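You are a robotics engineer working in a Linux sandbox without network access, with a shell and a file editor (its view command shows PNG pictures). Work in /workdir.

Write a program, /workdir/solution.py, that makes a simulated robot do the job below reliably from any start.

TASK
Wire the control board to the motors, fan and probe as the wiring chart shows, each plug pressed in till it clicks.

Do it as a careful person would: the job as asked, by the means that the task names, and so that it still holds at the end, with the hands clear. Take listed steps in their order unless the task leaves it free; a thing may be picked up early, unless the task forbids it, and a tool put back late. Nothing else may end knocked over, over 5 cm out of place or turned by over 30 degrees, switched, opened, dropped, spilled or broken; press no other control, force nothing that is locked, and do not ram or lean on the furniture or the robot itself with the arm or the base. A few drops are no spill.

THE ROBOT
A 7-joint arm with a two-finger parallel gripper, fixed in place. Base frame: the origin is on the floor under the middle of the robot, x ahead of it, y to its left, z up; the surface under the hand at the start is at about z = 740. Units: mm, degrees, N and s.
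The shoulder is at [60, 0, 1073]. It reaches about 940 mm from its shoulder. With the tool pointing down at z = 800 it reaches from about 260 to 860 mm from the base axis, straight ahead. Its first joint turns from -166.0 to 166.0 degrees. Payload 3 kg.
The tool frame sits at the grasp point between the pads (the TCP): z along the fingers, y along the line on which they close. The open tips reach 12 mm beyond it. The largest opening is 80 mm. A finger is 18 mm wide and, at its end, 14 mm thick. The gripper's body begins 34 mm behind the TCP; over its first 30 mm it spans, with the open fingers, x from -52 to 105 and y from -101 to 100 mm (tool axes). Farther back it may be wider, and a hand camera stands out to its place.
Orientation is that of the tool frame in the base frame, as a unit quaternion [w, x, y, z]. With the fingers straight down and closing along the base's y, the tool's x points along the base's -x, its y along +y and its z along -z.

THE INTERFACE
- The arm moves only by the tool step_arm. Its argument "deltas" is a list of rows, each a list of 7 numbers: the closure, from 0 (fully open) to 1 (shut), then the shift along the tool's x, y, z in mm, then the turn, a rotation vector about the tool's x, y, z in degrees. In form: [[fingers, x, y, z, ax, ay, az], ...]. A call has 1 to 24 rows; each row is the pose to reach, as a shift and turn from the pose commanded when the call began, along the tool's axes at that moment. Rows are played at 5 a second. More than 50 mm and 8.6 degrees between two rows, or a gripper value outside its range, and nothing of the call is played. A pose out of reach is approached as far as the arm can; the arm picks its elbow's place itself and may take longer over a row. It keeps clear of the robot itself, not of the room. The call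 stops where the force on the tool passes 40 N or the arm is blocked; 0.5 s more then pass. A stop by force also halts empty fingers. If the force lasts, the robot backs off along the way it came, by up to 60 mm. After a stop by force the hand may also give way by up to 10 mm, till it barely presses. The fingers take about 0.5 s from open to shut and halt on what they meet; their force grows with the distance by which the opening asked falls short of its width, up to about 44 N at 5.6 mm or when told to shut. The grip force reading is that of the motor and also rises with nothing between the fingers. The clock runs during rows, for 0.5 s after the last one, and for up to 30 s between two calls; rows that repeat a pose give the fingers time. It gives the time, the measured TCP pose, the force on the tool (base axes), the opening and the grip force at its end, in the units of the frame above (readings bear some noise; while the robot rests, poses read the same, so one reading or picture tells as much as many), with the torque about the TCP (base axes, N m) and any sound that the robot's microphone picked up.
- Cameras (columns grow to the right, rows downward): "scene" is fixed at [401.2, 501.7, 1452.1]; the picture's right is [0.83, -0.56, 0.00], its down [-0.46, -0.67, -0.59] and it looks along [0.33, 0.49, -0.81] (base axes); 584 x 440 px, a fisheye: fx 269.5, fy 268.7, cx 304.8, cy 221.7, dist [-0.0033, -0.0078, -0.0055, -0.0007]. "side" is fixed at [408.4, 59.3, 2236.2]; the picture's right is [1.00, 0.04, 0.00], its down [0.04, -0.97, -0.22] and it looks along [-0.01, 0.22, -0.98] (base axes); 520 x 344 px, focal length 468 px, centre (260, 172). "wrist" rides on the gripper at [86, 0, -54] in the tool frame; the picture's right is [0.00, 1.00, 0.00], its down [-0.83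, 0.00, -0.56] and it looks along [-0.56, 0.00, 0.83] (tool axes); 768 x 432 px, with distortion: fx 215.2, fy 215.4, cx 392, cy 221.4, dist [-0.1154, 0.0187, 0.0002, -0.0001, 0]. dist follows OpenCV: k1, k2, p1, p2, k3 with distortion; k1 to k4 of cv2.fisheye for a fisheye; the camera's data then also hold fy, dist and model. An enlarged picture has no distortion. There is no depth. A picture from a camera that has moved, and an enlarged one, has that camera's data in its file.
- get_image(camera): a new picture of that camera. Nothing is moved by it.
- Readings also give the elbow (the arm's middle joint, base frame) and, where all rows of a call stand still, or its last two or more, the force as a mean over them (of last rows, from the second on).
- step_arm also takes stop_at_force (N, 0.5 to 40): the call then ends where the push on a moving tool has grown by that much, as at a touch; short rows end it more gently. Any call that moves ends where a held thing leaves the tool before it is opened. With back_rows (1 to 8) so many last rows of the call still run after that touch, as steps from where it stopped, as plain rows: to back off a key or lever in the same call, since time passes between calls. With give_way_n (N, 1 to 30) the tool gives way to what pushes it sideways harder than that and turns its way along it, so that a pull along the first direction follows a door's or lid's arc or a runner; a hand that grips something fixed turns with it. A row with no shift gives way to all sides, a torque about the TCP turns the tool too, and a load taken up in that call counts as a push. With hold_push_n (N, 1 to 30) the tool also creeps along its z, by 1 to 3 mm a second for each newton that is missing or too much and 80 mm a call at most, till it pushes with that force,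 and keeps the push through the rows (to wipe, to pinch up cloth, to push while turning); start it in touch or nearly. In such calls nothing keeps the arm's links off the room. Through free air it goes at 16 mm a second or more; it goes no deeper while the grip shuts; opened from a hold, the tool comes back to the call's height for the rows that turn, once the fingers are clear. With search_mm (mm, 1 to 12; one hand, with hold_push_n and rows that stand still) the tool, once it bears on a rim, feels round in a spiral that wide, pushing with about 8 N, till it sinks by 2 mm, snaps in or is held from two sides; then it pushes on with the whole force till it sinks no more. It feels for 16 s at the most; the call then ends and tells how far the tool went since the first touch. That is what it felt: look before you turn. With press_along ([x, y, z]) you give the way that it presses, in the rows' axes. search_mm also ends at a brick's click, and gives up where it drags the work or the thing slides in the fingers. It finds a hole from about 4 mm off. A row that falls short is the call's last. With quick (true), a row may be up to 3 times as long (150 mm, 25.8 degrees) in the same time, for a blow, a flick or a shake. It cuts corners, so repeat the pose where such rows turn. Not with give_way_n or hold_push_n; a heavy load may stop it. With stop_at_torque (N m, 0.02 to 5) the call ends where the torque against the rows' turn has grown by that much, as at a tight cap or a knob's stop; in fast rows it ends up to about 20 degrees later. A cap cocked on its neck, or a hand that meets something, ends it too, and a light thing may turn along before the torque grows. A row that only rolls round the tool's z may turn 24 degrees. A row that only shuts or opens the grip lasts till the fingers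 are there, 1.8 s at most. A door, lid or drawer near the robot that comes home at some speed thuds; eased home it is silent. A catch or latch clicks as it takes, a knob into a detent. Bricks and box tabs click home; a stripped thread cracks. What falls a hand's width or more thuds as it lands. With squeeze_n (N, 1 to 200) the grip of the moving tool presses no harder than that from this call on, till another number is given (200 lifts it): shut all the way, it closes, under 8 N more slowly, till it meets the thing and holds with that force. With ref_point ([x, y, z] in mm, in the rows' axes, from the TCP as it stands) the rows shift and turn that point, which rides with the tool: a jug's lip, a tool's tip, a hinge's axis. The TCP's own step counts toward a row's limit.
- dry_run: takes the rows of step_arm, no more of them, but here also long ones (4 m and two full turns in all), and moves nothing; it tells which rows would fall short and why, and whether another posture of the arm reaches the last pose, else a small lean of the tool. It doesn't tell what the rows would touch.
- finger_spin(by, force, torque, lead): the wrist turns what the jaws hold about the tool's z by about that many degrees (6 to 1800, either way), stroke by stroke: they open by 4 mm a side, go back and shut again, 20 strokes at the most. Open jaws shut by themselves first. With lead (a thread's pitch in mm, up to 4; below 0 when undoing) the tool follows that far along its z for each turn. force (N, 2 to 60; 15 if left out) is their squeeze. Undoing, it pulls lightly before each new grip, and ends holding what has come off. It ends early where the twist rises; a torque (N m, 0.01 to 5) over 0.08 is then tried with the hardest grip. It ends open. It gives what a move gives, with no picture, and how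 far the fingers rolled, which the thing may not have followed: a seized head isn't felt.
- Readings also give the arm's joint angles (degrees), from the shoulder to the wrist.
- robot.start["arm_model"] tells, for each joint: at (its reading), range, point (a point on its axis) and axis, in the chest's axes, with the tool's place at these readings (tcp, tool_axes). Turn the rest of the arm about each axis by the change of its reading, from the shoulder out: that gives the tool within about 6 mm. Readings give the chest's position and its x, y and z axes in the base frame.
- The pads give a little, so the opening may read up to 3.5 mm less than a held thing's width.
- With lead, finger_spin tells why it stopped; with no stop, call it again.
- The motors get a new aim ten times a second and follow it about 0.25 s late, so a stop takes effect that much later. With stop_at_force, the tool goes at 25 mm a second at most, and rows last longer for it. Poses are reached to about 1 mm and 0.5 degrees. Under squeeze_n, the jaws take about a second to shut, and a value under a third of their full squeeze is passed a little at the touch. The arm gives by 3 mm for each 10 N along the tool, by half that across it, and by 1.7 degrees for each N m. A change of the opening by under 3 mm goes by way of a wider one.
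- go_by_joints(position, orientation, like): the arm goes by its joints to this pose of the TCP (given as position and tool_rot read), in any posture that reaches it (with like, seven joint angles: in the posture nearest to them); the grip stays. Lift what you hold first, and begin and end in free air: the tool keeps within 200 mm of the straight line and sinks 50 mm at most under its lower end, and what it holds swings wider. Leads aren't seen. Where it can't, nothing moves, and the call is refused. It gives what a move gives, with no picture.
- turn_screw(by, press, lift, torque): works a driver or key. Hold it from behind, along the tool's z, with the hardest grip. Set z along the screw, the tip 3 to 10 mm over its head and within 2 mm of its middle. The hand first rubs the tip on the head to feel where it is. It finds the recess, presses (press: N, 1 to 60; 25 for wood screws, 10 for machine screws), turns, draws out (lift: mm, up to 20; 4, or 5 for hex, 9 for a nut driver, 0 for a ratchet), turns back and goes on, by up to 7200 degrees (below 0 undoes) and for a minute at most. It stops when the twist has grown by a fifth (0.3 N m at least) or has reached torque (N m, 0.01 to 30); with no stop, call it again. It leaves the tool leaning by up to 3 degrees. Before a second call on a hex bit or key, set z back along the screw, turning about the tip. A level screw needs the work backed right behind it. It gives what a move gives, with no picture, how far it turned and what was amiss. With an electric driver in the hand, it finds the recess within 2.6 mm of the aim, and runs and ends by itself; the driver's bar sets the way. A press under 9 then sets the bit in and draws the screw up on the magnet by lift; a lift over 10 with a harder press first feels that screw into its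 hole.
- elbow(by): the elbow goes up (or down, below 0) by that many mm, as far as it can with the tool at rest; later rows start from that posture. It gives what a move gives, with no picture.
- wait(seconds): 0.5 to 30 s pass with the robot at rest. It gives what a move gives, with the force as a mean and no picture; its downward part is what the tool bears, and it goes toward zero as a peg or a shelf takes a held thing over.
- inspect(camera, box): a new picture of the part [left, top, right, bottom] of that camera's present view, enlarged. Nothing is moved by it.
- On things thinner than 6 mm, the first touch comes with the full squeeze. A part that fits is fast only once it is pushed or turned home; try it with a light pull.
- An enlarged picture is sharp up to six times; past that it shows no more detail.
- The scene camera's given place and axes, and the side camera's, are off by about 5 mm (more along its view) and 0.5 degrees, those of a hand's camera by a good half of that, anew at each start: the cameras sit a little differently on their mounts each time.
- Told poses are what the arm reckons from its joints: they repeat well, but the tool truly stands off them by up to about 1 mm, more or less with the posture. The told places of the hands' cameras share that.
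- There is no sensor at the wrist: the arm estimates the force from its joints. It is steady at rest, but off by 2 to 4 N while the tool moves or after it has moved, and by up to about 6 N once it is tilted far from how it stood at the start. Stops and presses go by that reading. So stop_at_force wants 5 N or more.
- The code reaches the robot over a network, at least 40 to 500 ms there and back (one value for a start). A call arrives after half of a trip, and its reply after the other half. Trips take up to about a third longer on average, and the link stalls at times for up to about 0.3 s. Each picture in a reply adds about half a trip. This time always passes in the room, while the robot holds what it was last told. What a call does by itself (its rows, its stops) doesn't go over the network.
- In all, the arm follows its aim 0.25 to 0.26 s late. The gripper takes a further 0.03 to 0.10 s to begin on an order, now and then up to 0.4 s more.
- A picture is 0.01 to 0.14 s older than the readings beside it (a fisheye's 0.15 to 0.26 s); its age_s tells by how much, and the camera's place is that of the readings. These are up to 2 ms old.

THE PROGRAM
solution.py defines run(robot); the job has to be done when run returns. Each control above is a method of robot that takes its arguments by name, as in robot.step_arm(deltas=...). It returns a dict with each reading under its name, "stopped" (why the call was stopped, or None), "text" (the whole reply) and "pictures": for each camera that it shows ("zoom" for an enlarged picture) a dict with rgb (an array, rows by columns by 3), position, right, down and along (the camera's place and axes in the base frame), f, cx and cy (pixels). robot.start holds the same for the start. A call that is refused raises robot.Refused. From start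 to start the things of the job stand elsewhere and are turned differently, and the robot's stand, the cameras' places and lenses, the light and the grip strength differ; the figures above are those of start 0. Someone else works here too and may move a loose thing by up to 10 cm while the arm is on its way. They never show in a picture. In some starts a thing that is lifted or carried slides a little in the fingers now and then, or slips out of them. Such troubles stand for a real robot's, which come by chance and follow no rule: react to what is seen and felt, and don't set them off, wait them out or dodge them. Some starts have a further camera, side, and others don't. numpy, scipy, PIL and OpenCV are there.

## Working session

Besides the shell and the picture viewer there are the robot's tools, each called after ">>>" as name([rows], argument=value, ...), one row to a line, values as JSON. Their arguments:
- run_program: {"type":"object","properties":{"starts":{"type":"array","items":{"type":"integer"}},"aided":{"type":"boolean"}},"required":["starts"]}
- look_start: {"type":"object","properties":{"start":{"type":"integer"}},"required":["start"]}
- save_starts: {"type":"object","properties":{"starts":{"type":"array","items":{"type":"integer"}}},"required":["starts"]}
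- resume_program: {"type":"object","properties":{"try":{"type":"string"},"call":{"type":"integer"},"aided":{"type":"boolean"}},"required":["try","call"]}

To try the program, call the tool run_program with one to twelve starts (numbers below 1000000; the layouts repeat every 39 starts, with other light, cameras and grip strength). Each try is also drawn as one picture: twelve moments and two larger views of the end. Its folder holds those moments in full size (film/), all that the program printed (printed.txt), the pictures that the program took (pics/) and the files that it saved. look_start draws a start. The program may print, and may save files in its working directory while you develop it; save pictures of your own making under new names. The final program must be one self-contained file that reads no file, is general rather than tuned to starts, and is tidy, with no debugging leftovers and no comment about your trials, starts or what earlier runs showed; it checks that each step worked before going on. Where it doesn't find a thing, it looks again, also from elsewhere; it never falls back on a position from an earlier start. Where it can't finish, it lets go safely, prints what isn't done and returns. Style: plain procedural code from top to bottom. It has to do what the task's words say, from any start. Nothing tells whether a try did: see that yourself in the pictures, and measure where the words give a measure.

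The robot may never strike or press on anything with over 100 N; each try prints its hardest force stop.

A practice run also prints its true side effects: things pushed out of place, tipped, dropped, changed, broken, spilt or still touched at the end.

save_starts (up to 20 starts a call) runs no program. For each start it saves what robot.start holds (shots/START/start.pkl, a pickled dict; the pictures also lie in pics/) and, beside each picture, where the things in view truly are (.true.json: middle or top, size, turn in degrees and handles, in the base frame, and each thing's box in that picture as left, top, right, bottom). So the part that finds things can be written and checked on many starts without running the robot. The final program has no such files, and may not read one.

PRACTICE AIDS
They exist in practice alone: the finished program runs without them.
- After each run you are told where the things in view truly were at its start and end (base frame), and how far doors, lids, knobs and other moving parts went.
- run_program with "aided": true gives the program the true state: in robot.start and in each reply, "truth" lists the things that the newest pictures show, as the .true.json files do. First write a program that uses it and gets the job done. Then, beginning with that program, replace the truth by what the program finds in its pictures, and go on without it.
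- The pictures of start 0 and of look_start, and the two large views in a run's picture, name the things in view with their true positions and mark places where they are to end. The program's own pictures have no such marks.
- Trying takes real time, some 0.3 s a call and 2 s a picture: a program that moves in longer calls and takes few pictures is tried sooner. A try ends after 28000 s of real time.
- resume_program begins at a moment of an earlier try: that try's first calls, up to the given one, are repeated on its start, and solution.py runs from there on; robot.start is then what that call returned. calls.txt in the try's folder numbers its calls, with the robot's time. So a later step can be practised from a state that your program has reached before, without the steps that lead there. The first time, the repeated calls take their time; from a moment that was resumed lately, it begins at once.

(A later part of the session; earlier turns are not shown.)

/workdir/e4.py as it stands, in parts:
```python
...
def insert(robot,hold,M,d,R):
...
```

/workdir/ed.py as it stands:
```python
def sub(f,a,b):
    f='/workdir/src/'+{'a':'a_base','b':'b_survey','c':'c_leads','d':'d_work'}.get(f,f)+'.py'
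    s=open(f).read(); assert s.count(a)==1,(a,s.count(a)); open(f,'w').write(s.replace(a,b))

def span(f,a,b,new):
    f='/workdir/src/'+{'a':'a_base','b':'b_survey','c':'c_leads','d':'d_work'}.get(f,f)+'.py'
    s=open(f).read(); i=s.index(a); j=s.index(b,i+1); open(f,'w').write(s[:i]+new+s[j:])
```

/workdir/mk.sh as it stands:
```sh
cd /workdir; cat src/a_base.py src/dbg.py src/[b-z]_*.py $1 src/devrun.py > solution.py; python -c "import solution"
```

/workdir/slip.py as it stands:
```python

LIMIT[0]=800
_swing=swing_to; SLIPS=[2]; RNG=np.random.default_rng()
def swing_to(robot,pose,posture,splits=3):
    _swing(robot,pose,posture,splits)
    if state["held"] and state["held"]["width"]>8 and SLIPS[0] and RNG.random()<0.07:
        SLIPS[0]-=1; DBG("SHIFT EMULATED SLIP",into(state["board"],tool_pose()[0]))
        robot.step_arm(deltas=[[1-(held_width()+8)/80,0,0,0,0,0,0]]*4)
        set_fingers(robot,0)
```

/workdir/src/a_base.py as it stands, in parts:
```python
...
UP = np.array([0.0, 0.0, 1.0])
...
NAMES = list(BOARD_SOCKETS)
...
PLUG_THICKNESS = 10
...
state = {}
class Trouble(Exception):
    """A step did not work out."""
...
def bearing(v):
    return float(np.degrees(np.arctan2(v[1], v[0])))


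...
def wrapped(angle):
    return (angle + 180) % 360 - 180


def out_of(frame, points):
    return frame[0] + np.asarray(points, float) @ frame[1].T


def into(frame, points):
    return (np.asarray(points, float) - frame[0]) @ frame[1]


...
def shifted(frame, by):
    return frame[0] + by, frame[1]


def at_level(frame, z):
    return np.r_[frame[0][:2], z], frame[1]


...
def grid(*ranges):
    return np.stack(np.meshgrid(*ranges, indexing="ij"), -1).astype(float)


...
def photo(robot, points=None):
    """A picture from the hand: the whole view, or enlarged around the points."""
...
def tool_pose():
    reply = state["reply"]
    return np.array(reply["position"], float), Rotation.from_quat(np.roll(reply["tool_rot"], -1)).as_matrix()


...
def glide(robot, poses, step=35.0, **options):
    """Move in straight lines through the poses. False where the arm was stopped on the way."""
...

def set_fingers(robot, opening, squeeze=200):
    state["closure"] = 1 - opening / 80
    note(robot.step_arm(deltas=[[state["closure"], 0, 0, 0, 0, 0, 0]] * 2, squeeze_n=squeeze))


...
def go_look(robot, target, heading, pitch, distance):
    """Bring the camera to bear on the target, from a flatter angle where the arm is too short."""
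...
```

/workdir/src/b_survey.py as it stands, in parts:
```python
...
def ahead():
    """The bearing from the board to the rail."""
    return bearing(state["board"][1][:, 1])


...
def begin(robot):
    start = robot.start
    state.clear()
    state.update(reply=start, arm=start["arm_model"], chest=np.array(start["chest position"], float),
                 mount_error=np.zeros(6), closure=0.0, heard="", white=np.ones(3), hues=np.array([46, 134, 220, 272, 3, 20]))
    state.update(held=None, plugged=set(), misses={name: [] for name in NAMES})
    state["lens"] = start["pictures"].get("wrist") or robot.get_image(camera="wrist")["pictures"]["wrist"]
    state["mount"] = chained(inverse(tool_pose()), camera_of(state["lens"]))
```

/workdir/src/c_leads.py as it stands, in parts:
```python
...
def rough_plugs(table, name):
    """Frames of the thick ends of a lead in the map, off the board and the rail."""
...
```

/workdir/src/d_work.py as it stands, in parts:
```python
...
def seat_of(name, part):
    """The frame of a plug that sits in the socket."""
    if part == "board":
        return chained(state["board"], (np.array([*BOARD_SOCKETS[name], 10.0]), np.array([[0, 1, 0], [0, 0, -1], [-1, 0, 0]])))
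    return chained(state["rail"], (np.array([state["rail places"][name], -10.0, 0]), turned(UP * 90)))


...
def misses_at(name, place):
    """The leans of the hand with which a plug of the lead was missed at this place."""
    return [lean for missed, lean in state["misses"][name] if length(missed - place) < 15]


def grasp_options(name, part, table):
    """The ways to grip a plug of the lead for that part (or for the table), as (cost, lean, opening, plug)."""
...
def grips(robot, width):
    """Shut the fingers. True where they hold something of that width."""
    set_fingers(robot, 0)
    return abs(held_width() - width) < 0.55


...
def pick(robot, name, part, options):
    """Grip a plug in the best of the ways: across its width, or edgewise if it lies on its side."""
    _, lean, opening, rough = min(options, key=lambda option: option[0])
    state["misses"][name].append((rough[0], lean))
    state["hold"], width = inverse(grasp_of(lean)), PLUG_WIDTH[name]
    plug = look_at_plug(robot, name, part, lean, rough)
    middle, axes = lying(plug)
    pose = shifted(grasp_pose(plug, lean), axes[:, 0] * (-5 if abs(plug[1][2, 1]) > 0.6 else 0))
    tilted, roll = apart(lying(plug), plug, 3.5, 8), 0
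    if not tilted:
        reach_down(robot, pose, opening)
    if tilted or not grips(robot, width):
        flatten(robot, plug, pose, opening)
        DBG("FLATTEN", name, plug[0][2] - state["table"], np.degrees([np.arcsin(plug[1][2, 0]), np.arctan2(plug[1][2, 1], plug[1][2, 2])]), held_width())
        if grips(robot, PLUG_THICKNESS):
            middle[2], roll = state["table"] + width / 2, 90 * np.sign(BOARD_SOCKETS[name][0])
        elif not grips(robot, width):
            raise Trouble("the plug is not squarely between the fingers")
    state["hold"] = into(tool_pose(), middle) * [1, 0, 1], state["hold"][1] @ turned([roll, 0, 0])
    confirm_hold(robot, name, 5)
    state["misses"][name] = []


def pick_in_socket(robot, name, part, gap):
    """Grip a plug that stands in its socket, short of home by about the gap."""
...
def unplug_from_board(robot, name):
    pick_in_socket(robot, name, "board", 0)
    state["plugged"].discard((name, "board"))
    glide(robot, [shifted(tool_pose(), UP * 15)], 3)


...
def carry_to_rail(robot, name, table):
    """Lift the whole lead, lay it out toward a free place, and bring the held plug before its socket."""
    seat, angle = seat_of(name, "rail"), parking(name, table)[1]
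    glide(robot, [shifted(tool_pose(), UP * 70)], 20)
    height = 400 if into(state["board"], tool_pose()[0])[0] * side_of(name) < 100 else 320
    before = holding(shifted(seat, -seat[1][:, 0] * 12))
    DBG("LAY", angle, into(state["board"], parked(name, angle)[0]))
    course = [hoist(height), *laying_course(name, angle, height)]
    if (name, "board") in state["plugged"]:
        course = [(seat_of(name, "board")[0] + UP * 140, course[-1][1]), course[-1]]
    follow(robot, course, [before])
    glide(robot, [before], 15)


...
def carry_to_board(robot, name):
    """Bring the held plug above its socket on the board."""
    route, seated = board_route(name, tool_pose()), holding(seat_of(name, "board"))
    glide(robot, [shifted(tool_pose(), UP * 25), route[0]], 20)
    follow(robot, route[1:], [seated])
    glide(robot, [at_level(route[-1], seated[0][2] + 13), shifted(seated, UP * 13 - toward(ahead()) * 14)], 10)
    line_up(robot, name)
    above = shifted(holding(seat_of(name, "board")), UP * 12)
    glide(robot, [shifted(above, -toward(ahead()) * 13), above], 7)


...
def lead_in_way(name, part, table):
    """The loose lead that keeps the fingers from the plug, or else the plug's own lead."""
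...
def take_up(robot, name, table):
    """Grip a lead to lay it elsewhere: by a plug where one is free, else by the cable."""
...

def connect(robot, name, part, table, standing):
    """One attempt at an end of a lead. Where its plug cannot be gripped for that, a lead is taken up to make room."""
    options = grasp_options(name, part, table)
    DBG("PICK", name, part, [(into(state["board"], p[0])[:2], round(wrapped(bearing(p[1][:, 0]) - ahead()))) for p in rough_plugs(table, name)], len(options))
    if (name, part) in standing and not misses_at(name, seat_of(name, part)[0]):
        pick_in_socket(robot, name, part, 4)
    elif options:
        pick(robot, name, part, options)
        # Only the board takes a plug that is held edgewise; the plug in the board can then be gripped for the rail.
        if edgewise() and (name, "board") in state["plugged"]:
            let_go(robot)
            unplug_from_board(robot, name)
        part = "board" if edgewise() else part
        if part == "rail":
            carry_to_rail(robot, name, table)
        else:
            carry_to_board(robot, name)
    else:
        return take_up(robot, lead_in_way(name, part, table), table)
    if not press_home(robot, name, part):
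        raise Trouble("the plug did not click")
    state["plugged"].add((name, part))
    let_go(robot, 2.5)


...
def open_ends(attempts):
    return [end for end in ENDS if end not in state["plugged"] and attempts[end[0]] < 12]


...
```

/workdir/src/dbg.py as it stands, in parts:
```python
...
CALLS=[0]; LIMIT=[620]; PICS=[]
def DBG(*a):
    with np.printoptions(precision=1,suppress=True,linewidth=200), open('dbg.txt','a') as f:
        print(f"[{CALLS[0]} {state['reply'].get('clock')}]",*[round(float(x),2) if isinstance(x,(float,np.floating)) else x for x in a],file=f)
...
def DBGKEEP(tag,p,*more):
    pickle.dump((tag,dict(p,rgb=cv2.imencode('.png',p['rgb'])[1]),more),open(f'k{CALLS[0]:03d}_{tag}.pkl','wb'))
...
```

>>> run_program(starts=[40,65,107,83,53,74], aided=true)

```text
start 40: the program ran to its end; ended at 940 s after 576 calls; force stops 5, the hardest at 51 N; side effects: none; picture: runs/022_start40/film.png
truly, at the start (base frame, mm): yellow lead middle [571.0, 156.0, 742.0]; yellow plug middle [476.0, 256.0, 745.0], turned 44.0 degrees; yellow plug middle [666.0, 55.0, 745.0], turned -136.0 degrees; green lead middle [295.0, 504.0, 742.0]; green plug middle [241.0, 632.0, 745.0], turned 24.0 degrees; green plug middle [354.0, 379.0, 745.0], turned -156.0 degrees; blue lead middle [179.0, 564.0, 742.0]; blue plug middle [112.0, 685.0, 745.0], turned 30.0 degrees; blue plug middle [251.0, 446.0, 745.0], turned -150.0 degrees; purple lead middle [652.0, 234.0, 742.0]; purple plug middle [566.0, 342.0, 745.0], turned 39.0 degrees; purple plug middle [740.0, 127.0, 745.0], turned -141.0 degrees; red lead middle [705.0, 214.0, 742.0]; red plug middle [611.0, 316.0, 745.0], turned 42.0 degrees; red plug middle [796.0, 110.0, 745.0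], turned -138.0 degrees; orange lead middle [283.0, 707.0, 742.0]
truly, at the end (base frame, mm): yellow lead middle [472.0, 483.0, 793.0]; yellow plug middle [435.0, 472.0, 775.0], turned 135.0 degrees; yellow plug middle [523.0, 546.0, 776.0], turned -45.0 degrees; green lead middle [441.0, 498.0, 789.0]; green plug middle [472.0, 596.0, 776.0], turned -45.0 degrees; green plug middle [456.0, 450.0, 775.0], turned 135.0 degrees; blue lead middle [531.0, 400.0, 777.0]; blue plug middle [478.0, 428.0, 775.0], turned 134.0 degrees; blue plug middle [625.0, 444.0, 777.0], turned -45.0 degrees; purple lead middle [507.0, 429.0, 787.0]; purple plug middle [574.0, 495.0, 776.0], turned 135.0 degrees; purple plug middle [500.0, 407.0, 775.0], turned -43.0 degrees; red lead middle [404.0, 534.0, 780.0]; red plug middle [421.0, 647.0, 776.0], turned -44.0 degrees; red plug middle [398.0, 451.0, 775.0], turned 136.0 degrees; orange lead middle [560.0, 378.0, 777.0]
Setback: the lead slipped from the fingers
Setback: the lead slipped from the fingers
Setback: the plug did not click
Setback: the plug is not squarely between the fingers
12 plugged

start 65: the program ran to its end; ended at 720 s after 459 calls; force stops 0; side effects: none; picture: runs/022_start65/film.png
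truly, at the start (base frame, mm): yellow lead middle [526.0, 180.0, 742.0]; yellow plug middle [417.0, 266.0, 745.0], turned 52.0 degrees; yellow plug middle [634.0, 94.0, 745.0], turned -128.0 degrees; green lead middle [206.0, 505.0, 744.0]; green plug middle [92.0, 584.0, 745.0], turned 56.0 degrees; green plug middle [324.0, 433.0, 745.0], turned -123.0 degrees; blue lead middle [278.0, 450.0, 742.0]; blue plug middle [205.0, 566.0, 745.0], turned 34.0 degrees; blue plug middle [365.0, 343.0, 745.0], turned -138.0 degrees; purple lead middle [738.0, 239.0, 742.0]; purple plug middle [639.0, 336.0, 745.0], turned 46.0 degrees; purple plug middle [838.0, 143.0, 745.0], turned -134.0 degrees; red lead middle [707.0, 214.0, 742.0]; red plug middle [801.0, 113.0, 745.0], turned -136.0 degrees; orange lead middle [338.0, 666.0, 742.0]; orange plug middle [221.0, 740.0, 745.0], turned 56.0 degrees
truly, at the end (base frame, mm): yellow lead middle [482.0, 447.0, 779.0]; yellow plug middle [470.0, 436.0, 776.0], turned -46.0 degrees; yellow plug middle [558.0, 510.0, 776.0], turned 135.0 degrees; green lead middle [484.0, 465.0, 788.0]; green plug middle [492.0, 414.0, 775.0], turned 135.0 degrees; green plug middle [507.0, 561.0, 776.0], turned -45.0 degrees; blue lead middle [568.0, 373.0, 788.0]; blue plug middle [660.0, 408.0, 776.0], turned -45.0 degrees; blue plug middle [514.0, 392.0, 776.0], turned 136.0 degrees; purple lead middle [546.0, 398.0, 787.0]; purple plug middle [535.0, 371.0, 775.0], turned 136.0 degrees; purple plug middle [609.0, 459.0, 776.0], turned -45.0 degrees; red lead middle [441.0, 498.0, 783.0]; red plug middle [433.0, 416.0, 774.0], turned 135.0 degrees; red plug middle [456.0, 612.0, 776.0], turned -45.0 degrees; orange lead middle [596.0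, 344.0, 777.0]
Setback: the lead slipped from the fingers
Setback: the lead slipped from the fingers
12 plugged

start 107: the program ran to its end; ended at 809 s after 516 calls; force stops 4, the hardest at 40 N; side effects: none; picture: runs/022_start107/film.png
truly, at the start (base frame, mm): yellow lead middle [645.0, 212.0, 742.0]; yellow plug middle [559.0, 321.0, 745.0], turned 40.0 degrees; yellow plug middle [731.0, 104.0, 745.0], turned -141.0 degrees; green lead middle [192.0, 707.0, 742.0]; green plug middle [109.0, 818.0, 745.0], turned 38.0 degrees; green plug middle [278.0, 599.0, 745.0], turned -142.0 degrees; blue lead middle [252.0, 673.0, 742.0]; blue plug middle [182.0, 793.0, 745.0], turned 31.0 degrees; blue plug middle [326.0, 556.0, 745.0], turned -149.0 degrees; purple lead middle [597.0, 275.0, 743.0]; purple plug middle [464.0, 308.0, 745.0], turned 72.0 degrees; purple plug middle [734.0, 270.0, 745.0], turned -84.0 degrees; red lead middle [728.0, 351.0, 742.0]; red plug middle [605.0, 415.0, 745.0], turned 62.0 degrees; red plug middle [849.0, 284.0, 745.0], turned -118.0 degrees; orange lead middle [399.0, 696.0, 742.0]
truly, at the end (base frame, mm): yellow lead middle [469.0, 560.0, 790.0]; yellow plug middle [434.0, 543.0, 775.0], turned 134.0 degrees; yellow plug middle [523.0, 616.0, 776.0], turned -45.0 degrees; green lead middle [439.0, 570.0, 789.0]; green plug middle [456.0, 520.0, 775.0], turned 135.0 degrees; green plug middle [472.0, 667.0, 776.0], turned -45.0 degrees; blue lead middle [527.0, 486.0, 787.0]; blue plug middle [478.0, 498.0, 775.0], turned 136.0 degrees; blue plug middle [625.0, 514.0, 776.0], turned -45.0 degrees; purple lead middle [502.0, 527.0, 816.0]; purple plug middle [499.0, 478.0, 775.0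], turned -43.0 degrees; purple plug middle [574.0, 565.0, 776.0], turned 136.0 degrees; red lead middle [407.0, 603.0, 781.0]; red plug middle [398.0, 522.0, 774.0], turned 135.0 degrees; red plug middle [421.0, 718.0, 776.0], turned -45.0 degrees; orange lead middle [560.0, 449.0, 777.0]
Setback: the lead slipped from the fingers
Setback: the plug did not click
Setback: the lead slipped from the fingers
12 plugged

start 83: the program ran to its end; ended at 1215 s after 631 calls; force stops 0; side effects: none; picture: runs/022_start83/film.png
truly, at the start (base frame, mm): yellow lead middle [349.0, -298.0, 742.0]; yellow plug middle [335.0, -160.0, 745.0], turned 6.0 degrees; yellow plug middle [363.0, -435.0, 745.0], turned -174.0 degrees; green lead middle [373.0, 237.0, 743.0]; green plug middle [412.0, 369.0, 745.0], turned -13.0 degrees; green plug middle [340.0, 103.0, 745.0], turned 169.0 degrees; blue lead middle [392.0, 238.0, 742.0]; blue plug middle [352.0, 371.0, 745.0], turned 13.0 degrees; blue plug middle [431.0, 106.0, 745.0], turned -170.0 degrees; purple lead middle [467.0, -329.0, 743.0]; purple plug middle [505.0, -196.0, 745.0], turned -15.0 degrees; purple plug middle [431.0, -463.0, 745.0], turned 166.0 degrees; red lead middle [450.0, -354.0, 742.0]; red plug middle [410.0, -223.0, 745.0], turned 9.0 degrees; red plug middle [491.0, -486.0, 745.0], turned -167.0 degrees; orange lead middle [545.0, 147.0, 742.0]
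truly, at the end (base frame, mm): yellow lead middle [525.0, -42.0, 792.0]; yellow plug middle [491.0, -24.0, 775.0], turned 89.0 degrees; yellow plug middle [605.0, -34.0, 776.0], turned -90.0 degrees; green lead middle [513.0, -4.0, 790.0]; green plug middle [605.0, 38.0, 776.0], turned -90.0 degrees; green plug middle [491.0, -54.0, 775.0], turned 89.0 degrees; blue lead middle [518.0, -138.0, 788.0]; blue plug middle [605.0, -179.0, 776.0], turned -86.0 degrees; blue plug middle [491.0, -85.0, 775.0], turned 90.0 degrees; purple lead middle [527.0, -123.0, 783.0]; purple plug middle [491.0, -115.0, 775.0], turned 91.0 degrees; purple plug middle [605.0, -106.0, 776.0], turned -90.0 degrees; red lead middle [517.0, 38.0, 783.0]; red plug middle [606.0, 110.0, 776.0], turned -90.0 degrees; red plug middle [451.0, -12.0, 774.0], turned 90.0 degrees; orange lead middle [513.0, -177.0, 780.0]
Setback: the lead slipped from the fingers
Setback: the lead slipped from the fingers
12 plugged

start 53: the program ran to its end; ended at 1553 s after 800 calls; force stops 40, the hardest at 61 N; side effects: wb red lead a is still touched; picture: runs/022_start53/film.png
truly, at the start (base frame, mm): yellow lead middle [505.0, 91.0, 742.0]; yellow plug middle [378.0, 144.0, 745.0], turned 68.0 degrees; yellow plug middle [635.0, 44.0, 745.0], turned -108.0 degrees; green lead middle [131.0, 427.0, 743.0]; green plug middle [15.0, 503.0, 745.0], turned 55.0 degrees; green plug middle [253.0, 363.0, 745.0], turned -115.0 degrees; blue lead middle [280.0, 495.0, 742.0]; blue plug middle [180.0, 590.0, 745.0], turned 48.0 degrees; blue plug middle [384.0, 403.0, 745.0], turned -132.0 degrees; purple lead middle [508.0, 211.0, 742.0]; purple plug middle [469.0, 343.0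, 745.0], turned 16.0 degrees; purple plug middle [550.0, 79.0, 745.0], turned -163.0 degrees; red lead middle [622.0, 140.0, 743.0]; red plug middle [493.0, 191.0, 745.0], turned 69.0 degrees; red plug middle [748.0, 83.0, 745.0], turned -113.0 degrees; orange lead middle [223.0, 355.0, 742.0]
truly, at the end (base frame, mm): yellow lead middle [392.0, 343.0, 794.0]; yellow plug middle [364.0, 331.0, 775.0], turned 133.0 degrees; yellow plug middle [452.0, 404.0, 776.0], turned -45.0 degrees; green lead middle [361.0, 362.0, 781.0]; green plug middle [386.0, 308.0, 775.0], turned 135.0 degrees; blue lead middle [456.0, 290.0, 784.0]; blue plug middle [554.0, 302.0, 776.0], turned -45.0 degrees; blue plug middle [407.0, 286.0, 776.0], turned 137.0 degrees; purple lead middle [480.0, 254.0, 762.0]; purple plug middle [503.0, 353.0, 776.0], turned 135.0 degrees; purple plug middle [536.0, 143.0, 749.0], turned -141.0 degrees; red lead middle [229.0, 462.0, 752.0]; red plug middle [96.0, 476.0, 745.0], turned 70.0 degrees; red plug middle [350.0, 506.0, 776.0], turned -45.0 degrees; orange lead middle [491.0, 234.0, 785.0]; orange plug middle [605.0, 251.0, 776.0], turned -45.0 degrees
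Setback: the lead slipped from the fingers
Setback: the lead slipped from the fingers
Setback: the plug did not click
Setback: the plug did not click
Setback: the plug did not click
Setback: the plug did not click
Setback: the plug did not click
Setback: the plug did not click
Setback: the plug did not click
call limit 10

start 74: the program ran to its end; ended at 908 s after 568 calls; force stops 8, the hardest at 40 N; side effects: none; picture: runs/022_start74/film.png
truly, at the start (base frame, mm): yellow lead middle [728.0, 112.0, 742.0]; yellow plug middle [596.0, 153.0, 745.0], turned 73.0 degrees; yellow plug middle [861.0, 71.0, 745.0], turned -107.0 degrees; green lead middle [298.0, 390.0, 742.0]; green plug middle [211.0, 499.0, 745.0], turned 40.0 degrees; green plug middle [388.0, 285.0, 745.0], turned -140.0 degrees; blue lead middle [299.0, 572.0, 742.0]; blue plug middle [192.0, 660.0, 745.0], turned 52.0 degrees; blue plug middle [409.0, 488.0, 745.0], turned -128.0 degrees; purple lead middle [813.0, 207.0, 742.0]; purple plug middle [698.0, 284.0, 745.0], turned 57.0 degrees; purple plug middle [929.0, 131.0, 745.0], turned -123.0 degrees; red lead middle [791.0, 154.0, 742.0]; red plug middle [670.0, 220.0, 745.0], turned 60.0 degrees; red plug middle [910.0, 83.0, 745.0], turned -120.0 degrees; orange lead middle [332.0, 604.0, 742.0]
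truly, at the end (base frame, mm): yellow lead middle [516.0, 407.0, 802.0]; yellow plug middle [506.0, 400.0, 775.0], turned 135.0 degrees; yellow plug middle [594.0, 475.0, 776.0], turned 135.0 degrees; green lead middle [507.0, 435.0, 786.0]; green plug middle [543.0, 526.0, 776.0], turned -45.0 degrees; green plug middle [526.0, 379.0, 776.0], turned 134.0 degrees; blue lead middle [600.0, 338.0, 787.0]; blue plug middle [696.0, 373.0, 776.0], turned -45.0 degrees; blue plug middle [549.0, 358.0, 775.0], turned 135.0 degrees; purple lead middle [574.0, 373.0, 788.0]; purple plug middle [571.0, 336.0, 776.0], turned 136.0 degrees; purple plug middle [645.0, 424.0, 776.0], turned -45.0 degrees; red lead middle [475.0, 463.0, 781.0]; red plug middle [492.0, 577.0, 776.0], turned -45.0 degrees; red plug middle [469.0, 381.0, 774.0], turned 135.0 degrees; orange lead middle [633.0, 311.0, 776.0]
Setback: the lead slipped from the fingers
Setback: the lead slipped from the fingers
Setback: the plug did not click
12 plugged
```

```bash
cd /workdir; for s in 40 107 74 53; do echo "== $s"; grep -E "FLATTEN|LAYDOWN|TROUBLE|SHIFT|STOP|PRESS|pop|SLID" runs/022_start$s/dbg.txt | grep -vE "PRESS.*\] snap$" | sed 's/array//g; s/  */ /g; s/\[ /[/g; s/ \]/]/g; s/\.[0-9]*//g; s/[(),]//g; s/w \([0-9]*\) \[[^]]*\]/w\1/; s/stopped in//' | cut -c1-105 | head -34; done
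```

```text
== 40
[28 45] SHIFT EMULATED SLIP [269 -27 291]
[30 48] TROUBLE the lead slipped from the fingers
[57 85] FLATTEN FEED 7 [1 -84] 10
[63 94] SHIFT EMULATED SLIP [95 -51 57]
[65 97] TROUBLE the lead slipped from the fingers
[92 135] FLATTEN FEED 10 [-8 -46] 10
[99 146]  [58 -42 80] F [-0 3 1] w9 STOP the force on the tool passed its limit at 40 N the readings are 
[100 147]  [56 -38 76] F [-0 1 -3] w9 STOP  row 4: the force on the tool passed its limit at 51 N the rea
[101 148]  [57 -32 75] F [-1 4 4] w9 STOP  row 4: the force on the tool passed its limit at 40 N the read
[102 150]  [61 -18 74] F [1 3 -0] w9 STOP  row 3: the force on the tool passed its limit at 40 N the read
[103 160]  [57 -20 55] F [-2 4 0] w9 STOP  row 6: it sank and bears again or is held from two sides; the 
[103 160] PRESS FEED board [-9 -1 20] 
[105 162]  [56 -17 59] F [-1 2 1] w9 STOP  row 2: the force on the tool passed its limit at 40 N the read
[106 173]  [52 -18 45] F [-2 2 2] w9 STOP  row 6: it sank and bears again or is held from two sides; the 
[106 173] PRESS FEED board [0 -6 18] 
[107 175] TROUBLE the plug did not click
[109 175] LAYDOWN FEED
[141 226] FLATTEN FEED 9 [1 48] 0
[143 228] TROUBLE the plug is not squarely between the fingers
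[180 284]  [-38 106 46] F [-2 0 -0] w14 STOP  row 6: it sank and bears again or is held from two sides; t
[208 329]  [-47 -11 44] F [-2 0 0] w14 STOP  row 6: it sank and bears again or is held from two sides; th
[238 380]  [-110 106 47] F [-1 -0 1] w14 STOP  row 6: it sank and bears again or is held from two sides; 
[268 431]  [-16 -12 44] F [-0 -0 0] w14 STOP  row 6: it sank and bears again or is held from two sides; t
[285 454] LAYDOWN FAN
[317 507] FLATTEN FEED 8 [0 0] 16
[331 528]  [33 106 46] F [-1 -0 -0] w14 STOP  row 6: it sank and bears again or is held from two sides; t
[348 557] FLATTEN FEED 11 [8 89] 10
[349 558] LAYDOWN FEED
[378 604] FLATTEN FEED 11 [17 0] 15
[392 633]  [43 -12 42] F [-2 2 2] w14 STOP  row 6: it sank and bears again or is held from two sides; the
[420 681]  [105 107 49] F [-2 -0 -1] w14 STOP  row 6: it sank and bears again or is held from two sides; 
[449 724]  [12 -10 43] F [0 0 1] w14 STOP  row 6: it sank and bears again or is held from two sides; the 
[474 764] SLID
[476 773]  [-181 103 45] F [-0 -2 0] w10 STOP  row 6: it sank and bears again or is held from two sides; 
== 107
[33 57] SHIFT EMULATED SLIP [35 89 90]
[35 60] TROUBLE the lead slipped from the fingers
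[62 99] FLATTEN FEED 7 [-1 -68] 10
[70 111]  [57 -42 69] F [0 -0 -0] w8 STOP  row 3: the force on the tool passed its limit at 40 N the read
[71 112]  [57 -29 67] F [0 4 -0] w8 STOP  row 4: the force on the tool passed its limit at 40 N the readi
[72 113]  [56 -22 66] F [0 2 -1] w8 STOP  row 3: the force on the tool passed its limit at 40 N the readi
[73 119]  [54 -23 48] F [0 0 -1] w8 STOP  row 6: it sank and bears again or is held from two sides; the c
[73 119] PRESS FEED board [-1 -3 23] 
[75 122]  [56 -0 62] F [3 -1 -4] w8 STOP  row 3: the force on the tool passed its limit at 40 N the readi
[76 128]  [52 -0 57] F [2 2 0] w8 STOP  row 6: it sank and bears again or is held from two sides; the com
[76 128] PRESS FEED board [-9 -5 0] 
[77 128] TROUBLE the plug did not click
[79 128] LAYDOWN FEED
[82 135] SHIFT EMULATED SLIP [200 -20 352]
[84 138] TROUBLE the lead slipped from the fingers
[111 175] FLATTEN FEED 7 [1 -17] 15
[125 195]  [35 107 49] F [-0 -2 -1] w14 STOP  row 6: it sank and bears again or is held from two sides; t
[142 222] FLATTEN FEED 6 [-1 28] 15
[145 224] LAYDOWN FEED
[173 266] LAYDOWN X
[205 317] FLATTEN FEED 8 [3 70] 10
[216 335]  [61 0 48] F [0 1 -0] w8 STOP  row 6: it sank and bears again or is held from two sides; the co
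[241 373] SLID
[243 382]  [107 106 45] F [-1 -2 -2] w14 STOP  row 6: it sank and bears again or is held from two sides; 
[272 426]  [14 -12 44] F [0 1 -0] w14 STOP  row 6: it sank and bears again or is held from two sides; the
[290 453] FLATTEN X 7 [-8 0] 15
[304 479]  [-35 106 49] F [-1 -0 -0] w13 STOP  row 6: it sank and bears again or is held from two sides; 
[332 522]  [-45 -12 43] F [2 1 0] w14 STOP  row 6: it sank and bears again or is held from two sides; the
[360 563]  [-108 106 45] F [0 -0 -1] w13 STOP  row 6: it sank and bears again or is held from two sides; 
[389 607]  [-15 -11 44] F [1 0 2] w14 STOP  row 6: it sank and bears again or is held from two sides; the
[419 655]  [179 105 47] F [0 0 -1] w12 STOP  row 6: it sank and bears again or is held from two sides; th
[447 700]  [57 -51 44] F [1 0 0] w12 STOP  row 6: it sank and bears again or is held from two sides; the 
[474 745]  [-180 105 46] F [0 -3 -0] w9 STOP  row 6: it sank and bears again or is held from two sides; t
[502 788]  [-57 -51 43] F [1 1 0] w10 STOP  row 6: it sank and bears again or is held from two sides; the
== 74
[33 50] SHIFT EMULATED SLIP [-35 91 88]
[35 53] TROUBLE the lead slipped from the fingers
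[65 93] SHIFT EMULATED SLIP [-175 -39 255]
[67 96] TROUBLE the lead slipped from the fingers
[95 136] FLATTEN X 8 [-0 75] 9
[117 175]  [-59 -29 65] F [1 -2 1] w8 STOP  row 5: the force on the tool passed its limit at 40 N the rea
[118 176]  [-59 -20 65] F [1 -1 0] w8 STOP  row 4: the force on the tool passed its limit at 40 N the rea
[119 177]  [-61 -0 62] F [1 -3 1] w8 STOP  row 3: the force on the tool passed its limit at 40 N the read
[120 184]  [-59 -0 55] F [1 -2 2] w8 STOP  row 6: it sank and bears again or is held from two sides; the 
[120 184] PRESS X board [-8 -0 0] 
[123 187]  [-61 -1 64] F [1 -1 2] w8 STOP  row 5: the force on the tool passed its limit at 40 N the read
[123 187] PRESS X board [-17 -2 1] 
[124 188] TROUBLE the plug did not click
[126 188] LAYDOWN X
[158 241] FLATTEN X 8 [0 85] 10
[167 255]  [-54 -32 65] F [2 -2 1] w9 STOP  row 5: the force on the tool passed its limit at 40 N the rea
[168 257]  [-56 -23 64] F [1 -3 0] w9 STOP  row 3: the force on the tool passed its limit at 40 N the rea
[169 258]  [-55 -12 64] F [0 -3 1] w9 STOP  row 3: the force on the tool passed its limit at 40 N the rea
[170 263]  [-52 -12 46] F [0 -2 0] w9 STOP  row 6: it sank and bears again or is held from two sides; the
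[170 263] PRESS X board [1 3 12] 
[172 266]  [-54 -3 59] F [1 -2 0] w9 STOP  row 2: the force on the tool passed its limit at 40 N the read
[173 279]  [-51 0 49] F [0 -2 2] w9 STOP  row 6: it sank and bears again or is held from two sides; the c
[190 300] SHIFT X [42 20 53] -140 13
[195 310] LAYDOWN X
[230 364]  [-36 106 46] F [-3 -2 -0] w14 STOP  row 6: it sank and bears again or is held from two sides; 
[257 410]  [-108 106 46] F [-0 0 -1] w14 STOP  row 6: it sank and bears again or is held from two sides; 
[285 455]  [-16 -13 51] F [0 0 0] w14 STOP  row 6: it sank and bears again or is held from two sides; the
[285 455] PRESS Y board [-6 -2 3] 
[289 462]  [-15 -10 44] F [1 -1 3] w14 STOP  row 6: it sank and bears again or is held from two sides; th
[307 485] SHIFT FEED [234 60 11] 65 23
[312 496] LAYDOWN FEED
[352 561] SLID
[354 568]  [35 105 48] F [0 -1 -0] w14 STOP  row 6: it sank and bears again or is held from two sides; th
[371 594] FLATTEN FEED 6 [-10 -3] 15
== 53
[33 61] SHIFT EMULATED SLIP [35 90 89]
[35 64] TROUBLE the lead slipped from the fingers
[62 110] FLATTEN FEED 6 [-0 89] 10
[69 123] SHIFT EMULATED SLIP [57 -42 51]
[71 126] TROUBLE the lead slipped from the fingers
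[98 168] FLATTEN FEED 10 [-6 -47] 10
[105 181]  [52 -43 78] F [-0 0 1] w9 STOP the force on the tool passed its limit at 40 N the readings are
[106 183]  [50 -43 73] F [1 0 -0] w9 STOP  row 3: the force on the tool passed its limit at 61 N the read
[107 184]  [51 -32 73] F [0 0 1] w9 STOP  row 4: the force on the tool passed its limit at 55 N the readi
[108 186]  [52 -23 69] F [1 -1 -0] w9 STOP  row 3: the force on the tool passed its limit at 40 N the rea
[109 193]  [49 -19 68] F [2 -0 -0] w9 STOP  row 6: the force on the tool passed its limit at 40 N the rea
[109 193] PRESS FEED board [-21 -3 19] 
[111 196]  [46 -17 63] F [-1 0 1] w9 STOP  row 2: the force on the tool passed its limit at 55 N the read
[112 204]  [40 -14 46] F [1 -0 2] w9 STOP  row 6: it sank and bears again or is held from two sides; the 
[112 204] PRESS FEED board [0 -12 14] 
[113 205] TROUBLE the plug did not click
[115 205] LAYDOWN FEED
[149 274] FLATTEN FEED 9 [-11 -89] 10
[157 291]  [56 -40 67] F [0 0 0] w9 STOP  row 4: the force on the tool passed its limit at 40 N the readi
[158 292]  [57 -28 66] F [-10 11 35] w9 STOP  row 4: the force on the tool passed its limit at 40 N the r
[159 293]  [55 -24 67] F [0 -1 1] w9 STOP  row 2: the force on the tool passed its limit at 40 N the read
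[160 302]  [53 -23 48] F [2 -1 1] w9 STOP  row 6: it sank and bears again or is held from two sides; the 
[160 302] PRESS FEED board [1 -4 23] 
[162 305]  [56 -7 61] F [0 -2 0] w9 STOP  row 3: the force on the tool passed its limit at 40 N the readi
[163 322] PRESS FEED board [-8 -2 12] 
[164 323] TROUBLE the plug did not click
[166 323] LAYDOWN FEED
[199 391] FLATTEN FEED 10 [-17 -88] 10
[207 407]  [57 -41 69] F [1 -1 3] w9 STOP  row 3: the force on the tool passed its limit at 40 N the read
[208 408]  [56 -37 68] F [-1 -0 -0] w9 STOP  row 3: the force on the tool passed its limit at 40 N the re
[209 410]  [55 -33 68] F [0 0 0] w9 STOP  row 2: the force on the tool passed its limit at 40 N the readi
[210 412]  [56 -34 65] F [2 -0 -1] w9 STOP  row 4: the force on the tool passed its limit at 40 N the rea
[210 412] PRESS FEED board [-16 -1 34] 
[212 414]  [57 -24 64] F [1 -3 -0] w9 STOP  row 3: the force on the tool passed its limit at 40 N the rea
```

```bash
cd /workdir && cat > /tmp/e.py <<'EOF'
import sys; sys.path.insert(0,'.')
from ed import *
sub('a','def set_fingers','''def glide_freely(robot, poses, step):
    if not glide(robot, poses, step):
        raise Trouble("the hand was stopped on its way")


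def set_fingers''')
sub('b','misses={name: [] for name in NAMES})','misses={name: [] for name in NAMES}, sideways=dict.fromkeys(NAMES, 0))')
sub('d','    glide(robot, [shifted(tool_pose(), UP * 70)], 20)','    glide_freely(robot, [shifted(tool_pose(), UP * 70)], 20)')
sub('d','    glide(robot, [before], 15)','    glide_freely(robot, [before], 15)')
sub('d','    glide(robot, [shifted(tool_pose(), UP * 25), route[0]], 20)','    glide_freely(robot, [shifted(tool_pose(), UP * 25), route[0]], 20)')
sub('d','    glide(robot, [at_level(route[-1], seated','    glide_freely(robot, [at_level(route[-1], seated')
sub('d','    glide(robot, [shifted(above, -toward','    glide_freely(robot, [shifted(above, -toward')
sub('d','grips(robot, PLUG_THICKNESS)','grips(robot, PLUG_THICKNESS - 0.3)')
span('d','def connect','    if not press_home','''def connect(robot, name, part, table, standing):
    """One attempt at an end of a lead. Where its plug cannot be gripped for that, a lead is taken up to make room.
    Only the board takes a plug edgewise, so a lead that lies on its side reaches the rail by way of the board."""
    sideways = state["sideways"][name] if part == "rail" else 0
    if sideways > 1 and (name, "board") not in state["plugged"]:
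        part = "board"
    options = grasp_options(name, part, table)
    DBG("PICK", name, part, [(into(state["board"], p[0])[:2], round(wrapped(bearing(p[1][:, 0]) - ahead()))) for p in rough_plugs(table, name)], len(options))
    if (name, part) in standing and not misses_at(name, seat_of(name, part)[0]):
        pick_in_socket(robot, name, part, 4)
    elif part == "rail" and sideways > 2:
        state["sideways"][name] = 0
        unplug_from_board(robot, name)
        carry_to_rail(robot, name, table)
    elif not options:
        return take_up(robot, lead_in_way(name, part, table), table)
    elif part == "board":
        pick(robot, name, part, options)
        carry_to_board(robot, name)
    else:
        pick(robot, name, part, options)
        carry_to_rail(robot, name, table)
''')
sub('d','''            raise Trouble("the plug is not squarely between the fingers")
    state["hold"] = into(tool_pose(), middle)''','''            raise Trouble("the plug is not squarely between the fingers")
    if roll and part == "rail":
        state["sideways"][name] += 1
        raise Trouble("the plug lies on its side")
    state["hold"] = into(tool_pose(), middle)''')
sub('d','attempts[end[0]] < 12','attempts[end[0]] < 14')
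EOF
python /tmp/e.py; cat >> slip.py <<'EOF'
_survey=survey
def survey(robot):
    for p in _survey(robot): CALLS[0]+=0; DBGKEEP("rail%d"%np.random.randint(1000),p)
    go_look(robot,out_of(state['rail'],[0,20,20]),ahead(),-15,260)
    DBGKEEP("tops",photo(robot,out_of(state['rail'],grid([-150,150],[-10,50],[20]))))
    go_look(robot,out_of(state['rail'],[0,190,110]),ahead(),25,420)
    DBGKEEP("wide",photo(robot))
    DBGKEEP("chart",photo(robot,out_of(state['rail'],grid([-330,330],[170],[0,200]))))
EOF
sh mk.sh slip.py
```

```text
(no output)
```

>>> run_program(starts=[53,74,50,114,68,20], aided=true)

```text
start 53: the program ran to its end; ended at 1361 s after 750 calls; force stops 0; side effects: none; picture: runs/023_start53/film.png
truly, at the start (base frame, mm): yellow lead middle [505.0, 91.0, 742.0]; yellow plug middle [378.0, 144.0, 745.0], turned 68.0 degrees; yellow plug middle [635.0, 44.0, 745.0], turned -108.0 degrees; green lead middle [131.0, 427.0, 743.0]; green plug middle [15.0, 503.0, 745.0], turned 55.0 degrees; green plug middle [253.0, 363.0, 745.0], turned -115.0 degrees; blue lead middle [280.0, 495.0, 742.0]; blue plug middle [180.0, 590.0, 745.0], turned 48.0 degrees; blue plug middle [384.0, 403.0, 745.0], turned -132.0 degrees; purple lead middle [508.0, 211.0, 742.0]; purple plug middle [469.0, 343.0, 745.0], turned 16.0 degrees; purple plug middle [550.0, 79.0, 745.0], turned -163.0 degrees; red lead middle [622.0, 140.0, 743.0]; red plug middle [493.0, 191.0, 745.0], turned 69.0 degrees; red plug middle [748.0, 83.0, 745.0], turned -113.0 degrees; orange lead middle [223.0, 355.0, 742.0]
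truly, at the end (base frame, mm): yellow lead middle [394.0, 352.0, 786.0]; yellow plug middle [365.0, 330.0, 775.0], turned 135.0 degrees; yellow plug middle [452.0, 404.0, 776.0], turned -45.0 degrees; green lead middle [297.0, 296.0, 769.0]; green plug middle [385.0, 309.0, 776.0], turned -46.0 degrees; green plug middle [186.0, 353.0, 750.0], turned 50.0 degrees; blue lead middle [456.0, 269.0, 784.0]; blue plug middle [554.0, 302.0, 776.0], turned -45.0 degrees; blue plug middle [407.0, 287.0, 775.0], turned 134.0 degrees; purple lead middle [437.0, 296.0, 793.0]; purple plug middle [429.0, 265.0, 775.0], turned 136.0 degrees; purple plug middle [503.0, 353.0, 776.0], turned -45.0 degrees; red lead middle [335.0, 391.0, 783.0]; red plug middle [327.0, 310.0, 775.0], turned 135.0 degrees; red plug middle [350.0, 506.0, 776.0], turned -45.0 degrees; orange lead middle [491.0, 234.0, 778.0]
Setback: the lead slipped from the fingers
Setback: the plug lies on its side
Setback: the plug lies on its side
Setback: the plug lies on its side
Setback: something is in the fingers' way
Setback: the plug lies on its side
Setback: the plug lies on its side
Setback: the plug lies on its side
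Setback: something is in the fingers' way
Setback: the plug lies on its side
Setback: the lead slipped from the fingers
11 plugged

start 74: the program ran to its end; ended at 708 s after 470 calls; force stops 0; side effects: none; picture: runs/023_start74/film.png
truly, at the start (base frame, mm): yellow lead middle [728.0, 112.0, 742.0]; yellow plug middle [596.0, 153.0, 745.0], turned 73.0 degrees; yellow plug middle [861.0, 71.0, 745.0], turned -107.0 degrees; green lead middle [298.0, 390.0, 742.0]; green plug middle [211.0, 499.0, 745.0], turned 40.0 degrees; green plug middle [388.0, 285.0, 745.0], turned -140.0 degrees; blue lead middle [299.0, 572.0, 742.0]; blue plug middle [192.0, 660.0, 745.0], turned 52.0 degrees; blue plug middle [409.0, 488.0, 745.0], turned -128.0 degrees; purple lead middle [813.0, 207.0, 742.0]; purple plug middle [698.0, 284.0, 745.0], turned 57.0 degrees; purple plug middle [929.0, 131.0, 745.0], turned -123.0 degrees; red lead middle [791.0, 154.0, 742.0]; red plug middle [670.0, 220.0, 745.0], turned 60.0 degrees; red plug middle [910.0, 83.0, 745.0], turned -120.0 degrees; orange lead middle [332.0, 604.0, 742.0]
truly, at the end (base frame, mm): yellow lead middle [531.0, 421.0, 797.0]; yellow plug middle [594.0, 475.0, 776.0], turned -45.0 degrees; yellow plug middle [506.0, 401.0, 775.0], turned 135.0 degrees; green lead middle [507.0, 430.0, 787.0]; green plug middle [526.0, 379.0, 776.0], turned 134.0 degrees; green plug middle [543.0, 526.0, 776.0], turned -45.0 degrees; blue lead middle [597.0, 342.0, 787.0]; blue plug middle [548.0, 358.0, 775.0], turned 135.0 degrees; blue plug middle [696.0, 373.0, 776.0], turned -45.0 degrees; purple lead middle [572.0, 376.0, 785.0]; purple plug middle [570.0, 336.0, 775.0],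 turned 137.0 degrees; purple plug middle [645.0, 424.0, 776.0], turned -45.0 degrees; red lead middle [477.0, 464.0, 784.0]; red plug middle [492.0, 577.0, 776.0], turned -45.0 degrees; red plug middle [469.0, 381.0, 775.0], turned 135.0 degrees; orange lead middle [631.0, 305.0, 780.0]
Setback: the lead slipped from the fingers
Setback: the lead slipped from the fingers
12 plugged

start 50: the program ran to its end; ended at 823 s after 503 calls; force stops 0; side effects: none; picture: runs/023_start50/film.png
truly, at the start (base frame, mm): yellow lead middle [477.0, 129.0, 742.0]; yellow plug middle [353.0, 190.0, 745.0], turned 68.0 degrees; yellow plug middle [595.0, 57.0, 745.0], turned -124.0 degrees; green lead middle [139.0, 496.0, 742.0]; green plug middle [60.0, 610.0, 745.0], turned 36.0 degrees; green plug middle [222.0, 386.0, 745.0], turned -144.0 degrees; blue lead middle [71.0, 534.0, 742.0]; blue plug middle [0.0, 653.0, 745.0], turned 32.0 degrees; blue plug middle [146.0, 417.0, 745.0], turned -148.0 degrees; purple lead middle [417.0, 200.0, 742.0]; purple plug middle [293.0, 261.0, 745.0], turned 64.0 degrees; purple plug middle [542.0, 139.0, 745.0], turned -116.0 degrees; red lead middle [554.0, 274.0, 742.0]; red plug middle [479.0, 390.0, 745.0], turned 32.0 degrees; red plug middle [626.0, 155.0, 745.0], turned -148.0 degrees; orange lead middle [194.0, 640.0, 742.0]
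truly, at the end (base frame, mm): yellow lead middle [363.0, 448.0, 795.0]; yellow plug middle [328.0, 436.0, 775.0], turned 134.0 degrees; yellow plug middle [417.0, 510.0, 776.0], turned -45.0 degrees; green lead middle [331.0, 465.0, 790.0]; green plug middle [366.0, 561.0, 776.0], turned -45.0 degrees; green plug middle [350.0, 414.0, 775.0], turned 135.0 degrees; blue lead middle [421.0, 375.0, 790.0]; blue plug middle [372.0, 392.0, 775.0], turned 137.0 degrees; blue plug middle [519.0, 408.0, 776.0], turned -45.0 degrees; purple lead middle [398.0, 411.0, 786.0]; purple plug middle [394.0, 371.0, 775.0], turned 136.0 degrees; purple plug middle [468.0, 459.0, 776.0], turned -45.0 degrees; red lead middle [301.0, 497.0, 782.0]; red plug middle [292.0, 416.0, 775.0], turned 135.0 degrees; red plug middle [315.0, 612.0, 776.0], turned -45.0 degrees; orange lead middle [453.0, 345.0, 779.0]
Setback: the lead slipped from the fingers
Setback: the lead slipped from the fingers
Setback: the lead slipped from the fingers
12 plugged

start 114: the program ran to its end; ended at 1114 s after 800 calls; force stops 0; side effects: none; picture: runs/023_start114/film.png
truly, at the start (base frame, mm): yellow lead middle [583.0, 170.0, 742.0]; yellow plug middle [468.0, 246.0, 745.0], turned 56.0 degrees; yellow plug middle [699.0, 93.0, 745.0], turned -124.0 degrees; green lead middle [311.0, 427.0, 742.0]; green plug middle [248.0, 551.0, 745.0], turned 28.0 degrees; green plug middle [378.0, 306.0, 745.0], turned -152.0 degrees; blue lead middle [325.0, 608.0, 742.0]; blue plug middle [267.0, 734.0, 745.0], turned 26.0 degrees; blue plug middle [388.0, 485.0, 745.0], turned -154.0 degrees; purple lead middle [718.0, 304.0, 742.0]; purple plug middle [627.0, 408.0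, 745.0], turned 41.0 degrees; purple plug middle [810.0, 200.0, 745.0], turned -139.0 degrees; red lead middle [704.0, 364.0, 742.0]; red plug middle [599.0, 455.0, 745.0], turned 48.0 degrees; red plug middle [806.0, 270.0, 745.0], turned -132.0 degrees; orange lead middle [413.0, 664.0, 742.0]
truly, at the end (base frame, mm): yellow lead middle [499.0, 461.0, 791.0]; yellow plug middle [470.0, 436.0, 775.0], turned 134.0 degrees; yellow plug middle [558.0, 510.0, 776.0], turned -45.0 degrees; green lead middle [474.0, 470.0, 793.0]; green plug middle [507.0, 561.0, 776.0], turned -45.0 degrees; green plug middle [491.0, 415.0, 776.0], turned 133.0 degrees; blue lead middle [564.0, 373.0, 791.0]; blue plug middle [513.0, 393.0, 775.0], turned 136.0 degrees; blue plug middle [660.0, 408.0, 776.0], turned -45.0 degrees; purple lead middle [551.0, 411.0, 832.0]; purple plug middle [608.0, 458.0, 777.0], turned -45.0 degrees; purple plug middle [535.0, 371.0, 776.0], turned 137.0 degrees; red lead middle [438.0, 497.0, 782.0]; red plug middle [433.0, 416.0, 775.0], turned 135.0 degrees; red plug middle [456.0, 612.0, 776.0], turned -45.0 degrees; orange lead middle [594.0, 360.0, 793.0]
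Setback: the lead slipped from the fingers
Setback: the plug lies on its side
Setback: the plug lies on its side
Setback: the lead slipped from the fingers
Setback: the plug sits badly between the fingers
Setback: the plug sits badly between the fingers
Setback: the plug lies on its side
Setback: the plug lies on its side
call limit 11

start 68: the program ran to its end; ended at 808 s after 545 calls; force stops 0; side effects: none; picture: runs/023_start68/film.png
truly, at the start (base frame, mm): yellow lead middle [645.0, 212.0, 742.0]; yellow plug middle [559.0, 321.0, 745.0], turned 40.0 degrees; yellow plug middle [731.0, 104.0, 745.0], turned -141.0 degrees; green lead middle [192.0, 707.0, 742.0]; green plug middle [109.0, 818.0, 745.0], turned 38.0 degrees; green plug middle [278.0, 599.0, 745.0], turned -142.0 degrees; blue lead middle [252.0, 673.0, 742.0]; blue plug middle [182.0, 793.0, 745.0], turned 31.0 degrees; blue plug middle [326.0, 556.0, 745.0], turned -149.0 degrees; purple lead middle [597.0, 275.0, 743.0]; purple plug middle [464.0, 308.0, 745.0], turned 72.0 degrees; purple plug middle [734.0, 270.0, 745.0], turned -84.0 degrees; red lead middle [728.0, 351.0, 742.0]; red plug middle [605.0, 415.0, 745.0], turned 62.0 degrees; red plug middle [849.0, 284.0, 745.0], turned -118.0 degrees; orange lead middle [399.0, 696.0, 742.0]
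truly, at the end (base frame, mm): yellow lead middle [462.0, 558.0, 795.0]; yellow plug middle [523.0, 616.0, 776.0], turned -45.0 degrees; yellow plug middle [435.0, 543.0, 775.0], turned 134.0 degrees; green lead middle [439.0, 570.0, 789.0]; green plug middle [457.0, 520.0, 775.0], turned 136.0 degrees; green plug middle [472.0, 667.0, 776.0], turned -45.0 degrees; blue lead middle [527.0, 485.0, 786.0]; blue plug middle [479.0, 499.0, 776.0], turned 137.0 degrees; blue plug middle [625.0, 514.0, 776.0], turned -45.0 degrees; purple lead middle [520.0, 503.0, 793.0]; purple plug middle [574.0, 565.0, 776.0], turned -46.0 degrees; purple plug middle [500.0, 478.0, 775.0], turned 136.0 degrees; red lead middle [408.0, 602.0, 780.0]; red plug middle [398.0, 522.0, 775.0], turned 135.0 degrees; red plug middle [421.0, 718.0, 776.0], turned -45.0 degrees; orange lead middle [559.0, 449.0, 779.0]
Setback: the lead slipped from the fingers
Setback: the lead slipped from the fingers
Setback: the cable was missed
12 plugged

start 20: the program ran to its end; ended at 826 s after 602 calls; force stops 0; side effects: none; picture: runs/023_start20/film.png
truly, at the start (base frame, mm): yellow lead middle [429.0, -204.0, 742.0]; yellow plug middle [417.0, -66.0, 745.0], turned 5.0 degrees; yellow plug middle [443.0, -342.0, 745.0], turned -175.0 degrees; green lead middle [452.0, 410.0, 743.0]; green plug middle [470.0, 546.0, 745.0], turned 0.0 degrees; green plug middle [422.0, 275.0, 745.0], turned 164.0 degrees; blue lead middle [443.0, 366.0, 742.0]; blue plug middle [401.0, 496.0, 745.0], turned 11.0 degrees; blue plug middle [506.0, 244.0, 745.0], turned -156.0 degrees; purple lead middle [582.0, -134.0, 742.0]; purple plug middle [632.0, -5.0, 745.0], turned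 -22.0 degrees; purple plug middle [533.0, -263.0, 745.0], turned 159.0 degrees; red lead middle [628.0, -204.0, 742.0]; red plug middle [632.0, -66.0, 745.0], turned -10.0 degrees; red plug middle [633.0, -342.0, 745.0], turned -176.0 degrees; orange lead middle [560.0, 387.0, 742.0]
truly, at the end (base frame, mm): yellow lead middle [562.0, 119.0, 779.0]; yellow plug middle [541.0, 126.0, 775.0], turned 88.0 degrees; yellow plug middle [655.0, 116.0, 776.0], turned -90.0 degrees; green lead middle [582.0, 129.0, 779.0]; green plug middle [541.0, 95.0, 775.0], turned 91.0 degrees; green plug middle [655.0, 188.0, 776.0], turned -90.0 degrees; blue lead middle [608.0, 12.0, 781.0]; blue plug middle [611.0, -96.0, 748.0], turned -131.0 degrees; blue plug middle [541.0, 63.0, 776.0], turned 92.0 degrees; purple lead middle [576.0, 57.0, 781.0]; purple plug middle [541.0, 35.0, 775.0], turned 89.0 degrees; purple plug middle [655.0, 44.0, 776.0], turned -90.0 degrees; red lead middle [565.0, 189.0, 779.0]; red plug middle [501.0, 138.0, 774.0], turned 90.0 degrees; red plug middle [655.0, 260.0, 776.0], turned -90.0 degrees; orange lead middle [565.0, -25.0, 779.0]
Setback: the lead slipped from the fingers
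Setback: the lead slipped from the fingers
Setback: the plug lies on its side
Setback: the plug lies on its side
Setback: the cable cannot be reached
Setback: the cable cannot be reached
Setback: the cable cannot be reached
Setback: the cable cannot be reached
Setback: the cable cannot be reached
Setback: the cable cannot be reached
Setback: the cable cannot be reached
Setback: the cable cannot be reached
Setback: the cable cannot be reached
Setback: the lead slipped from the fingers
11 plugged
```

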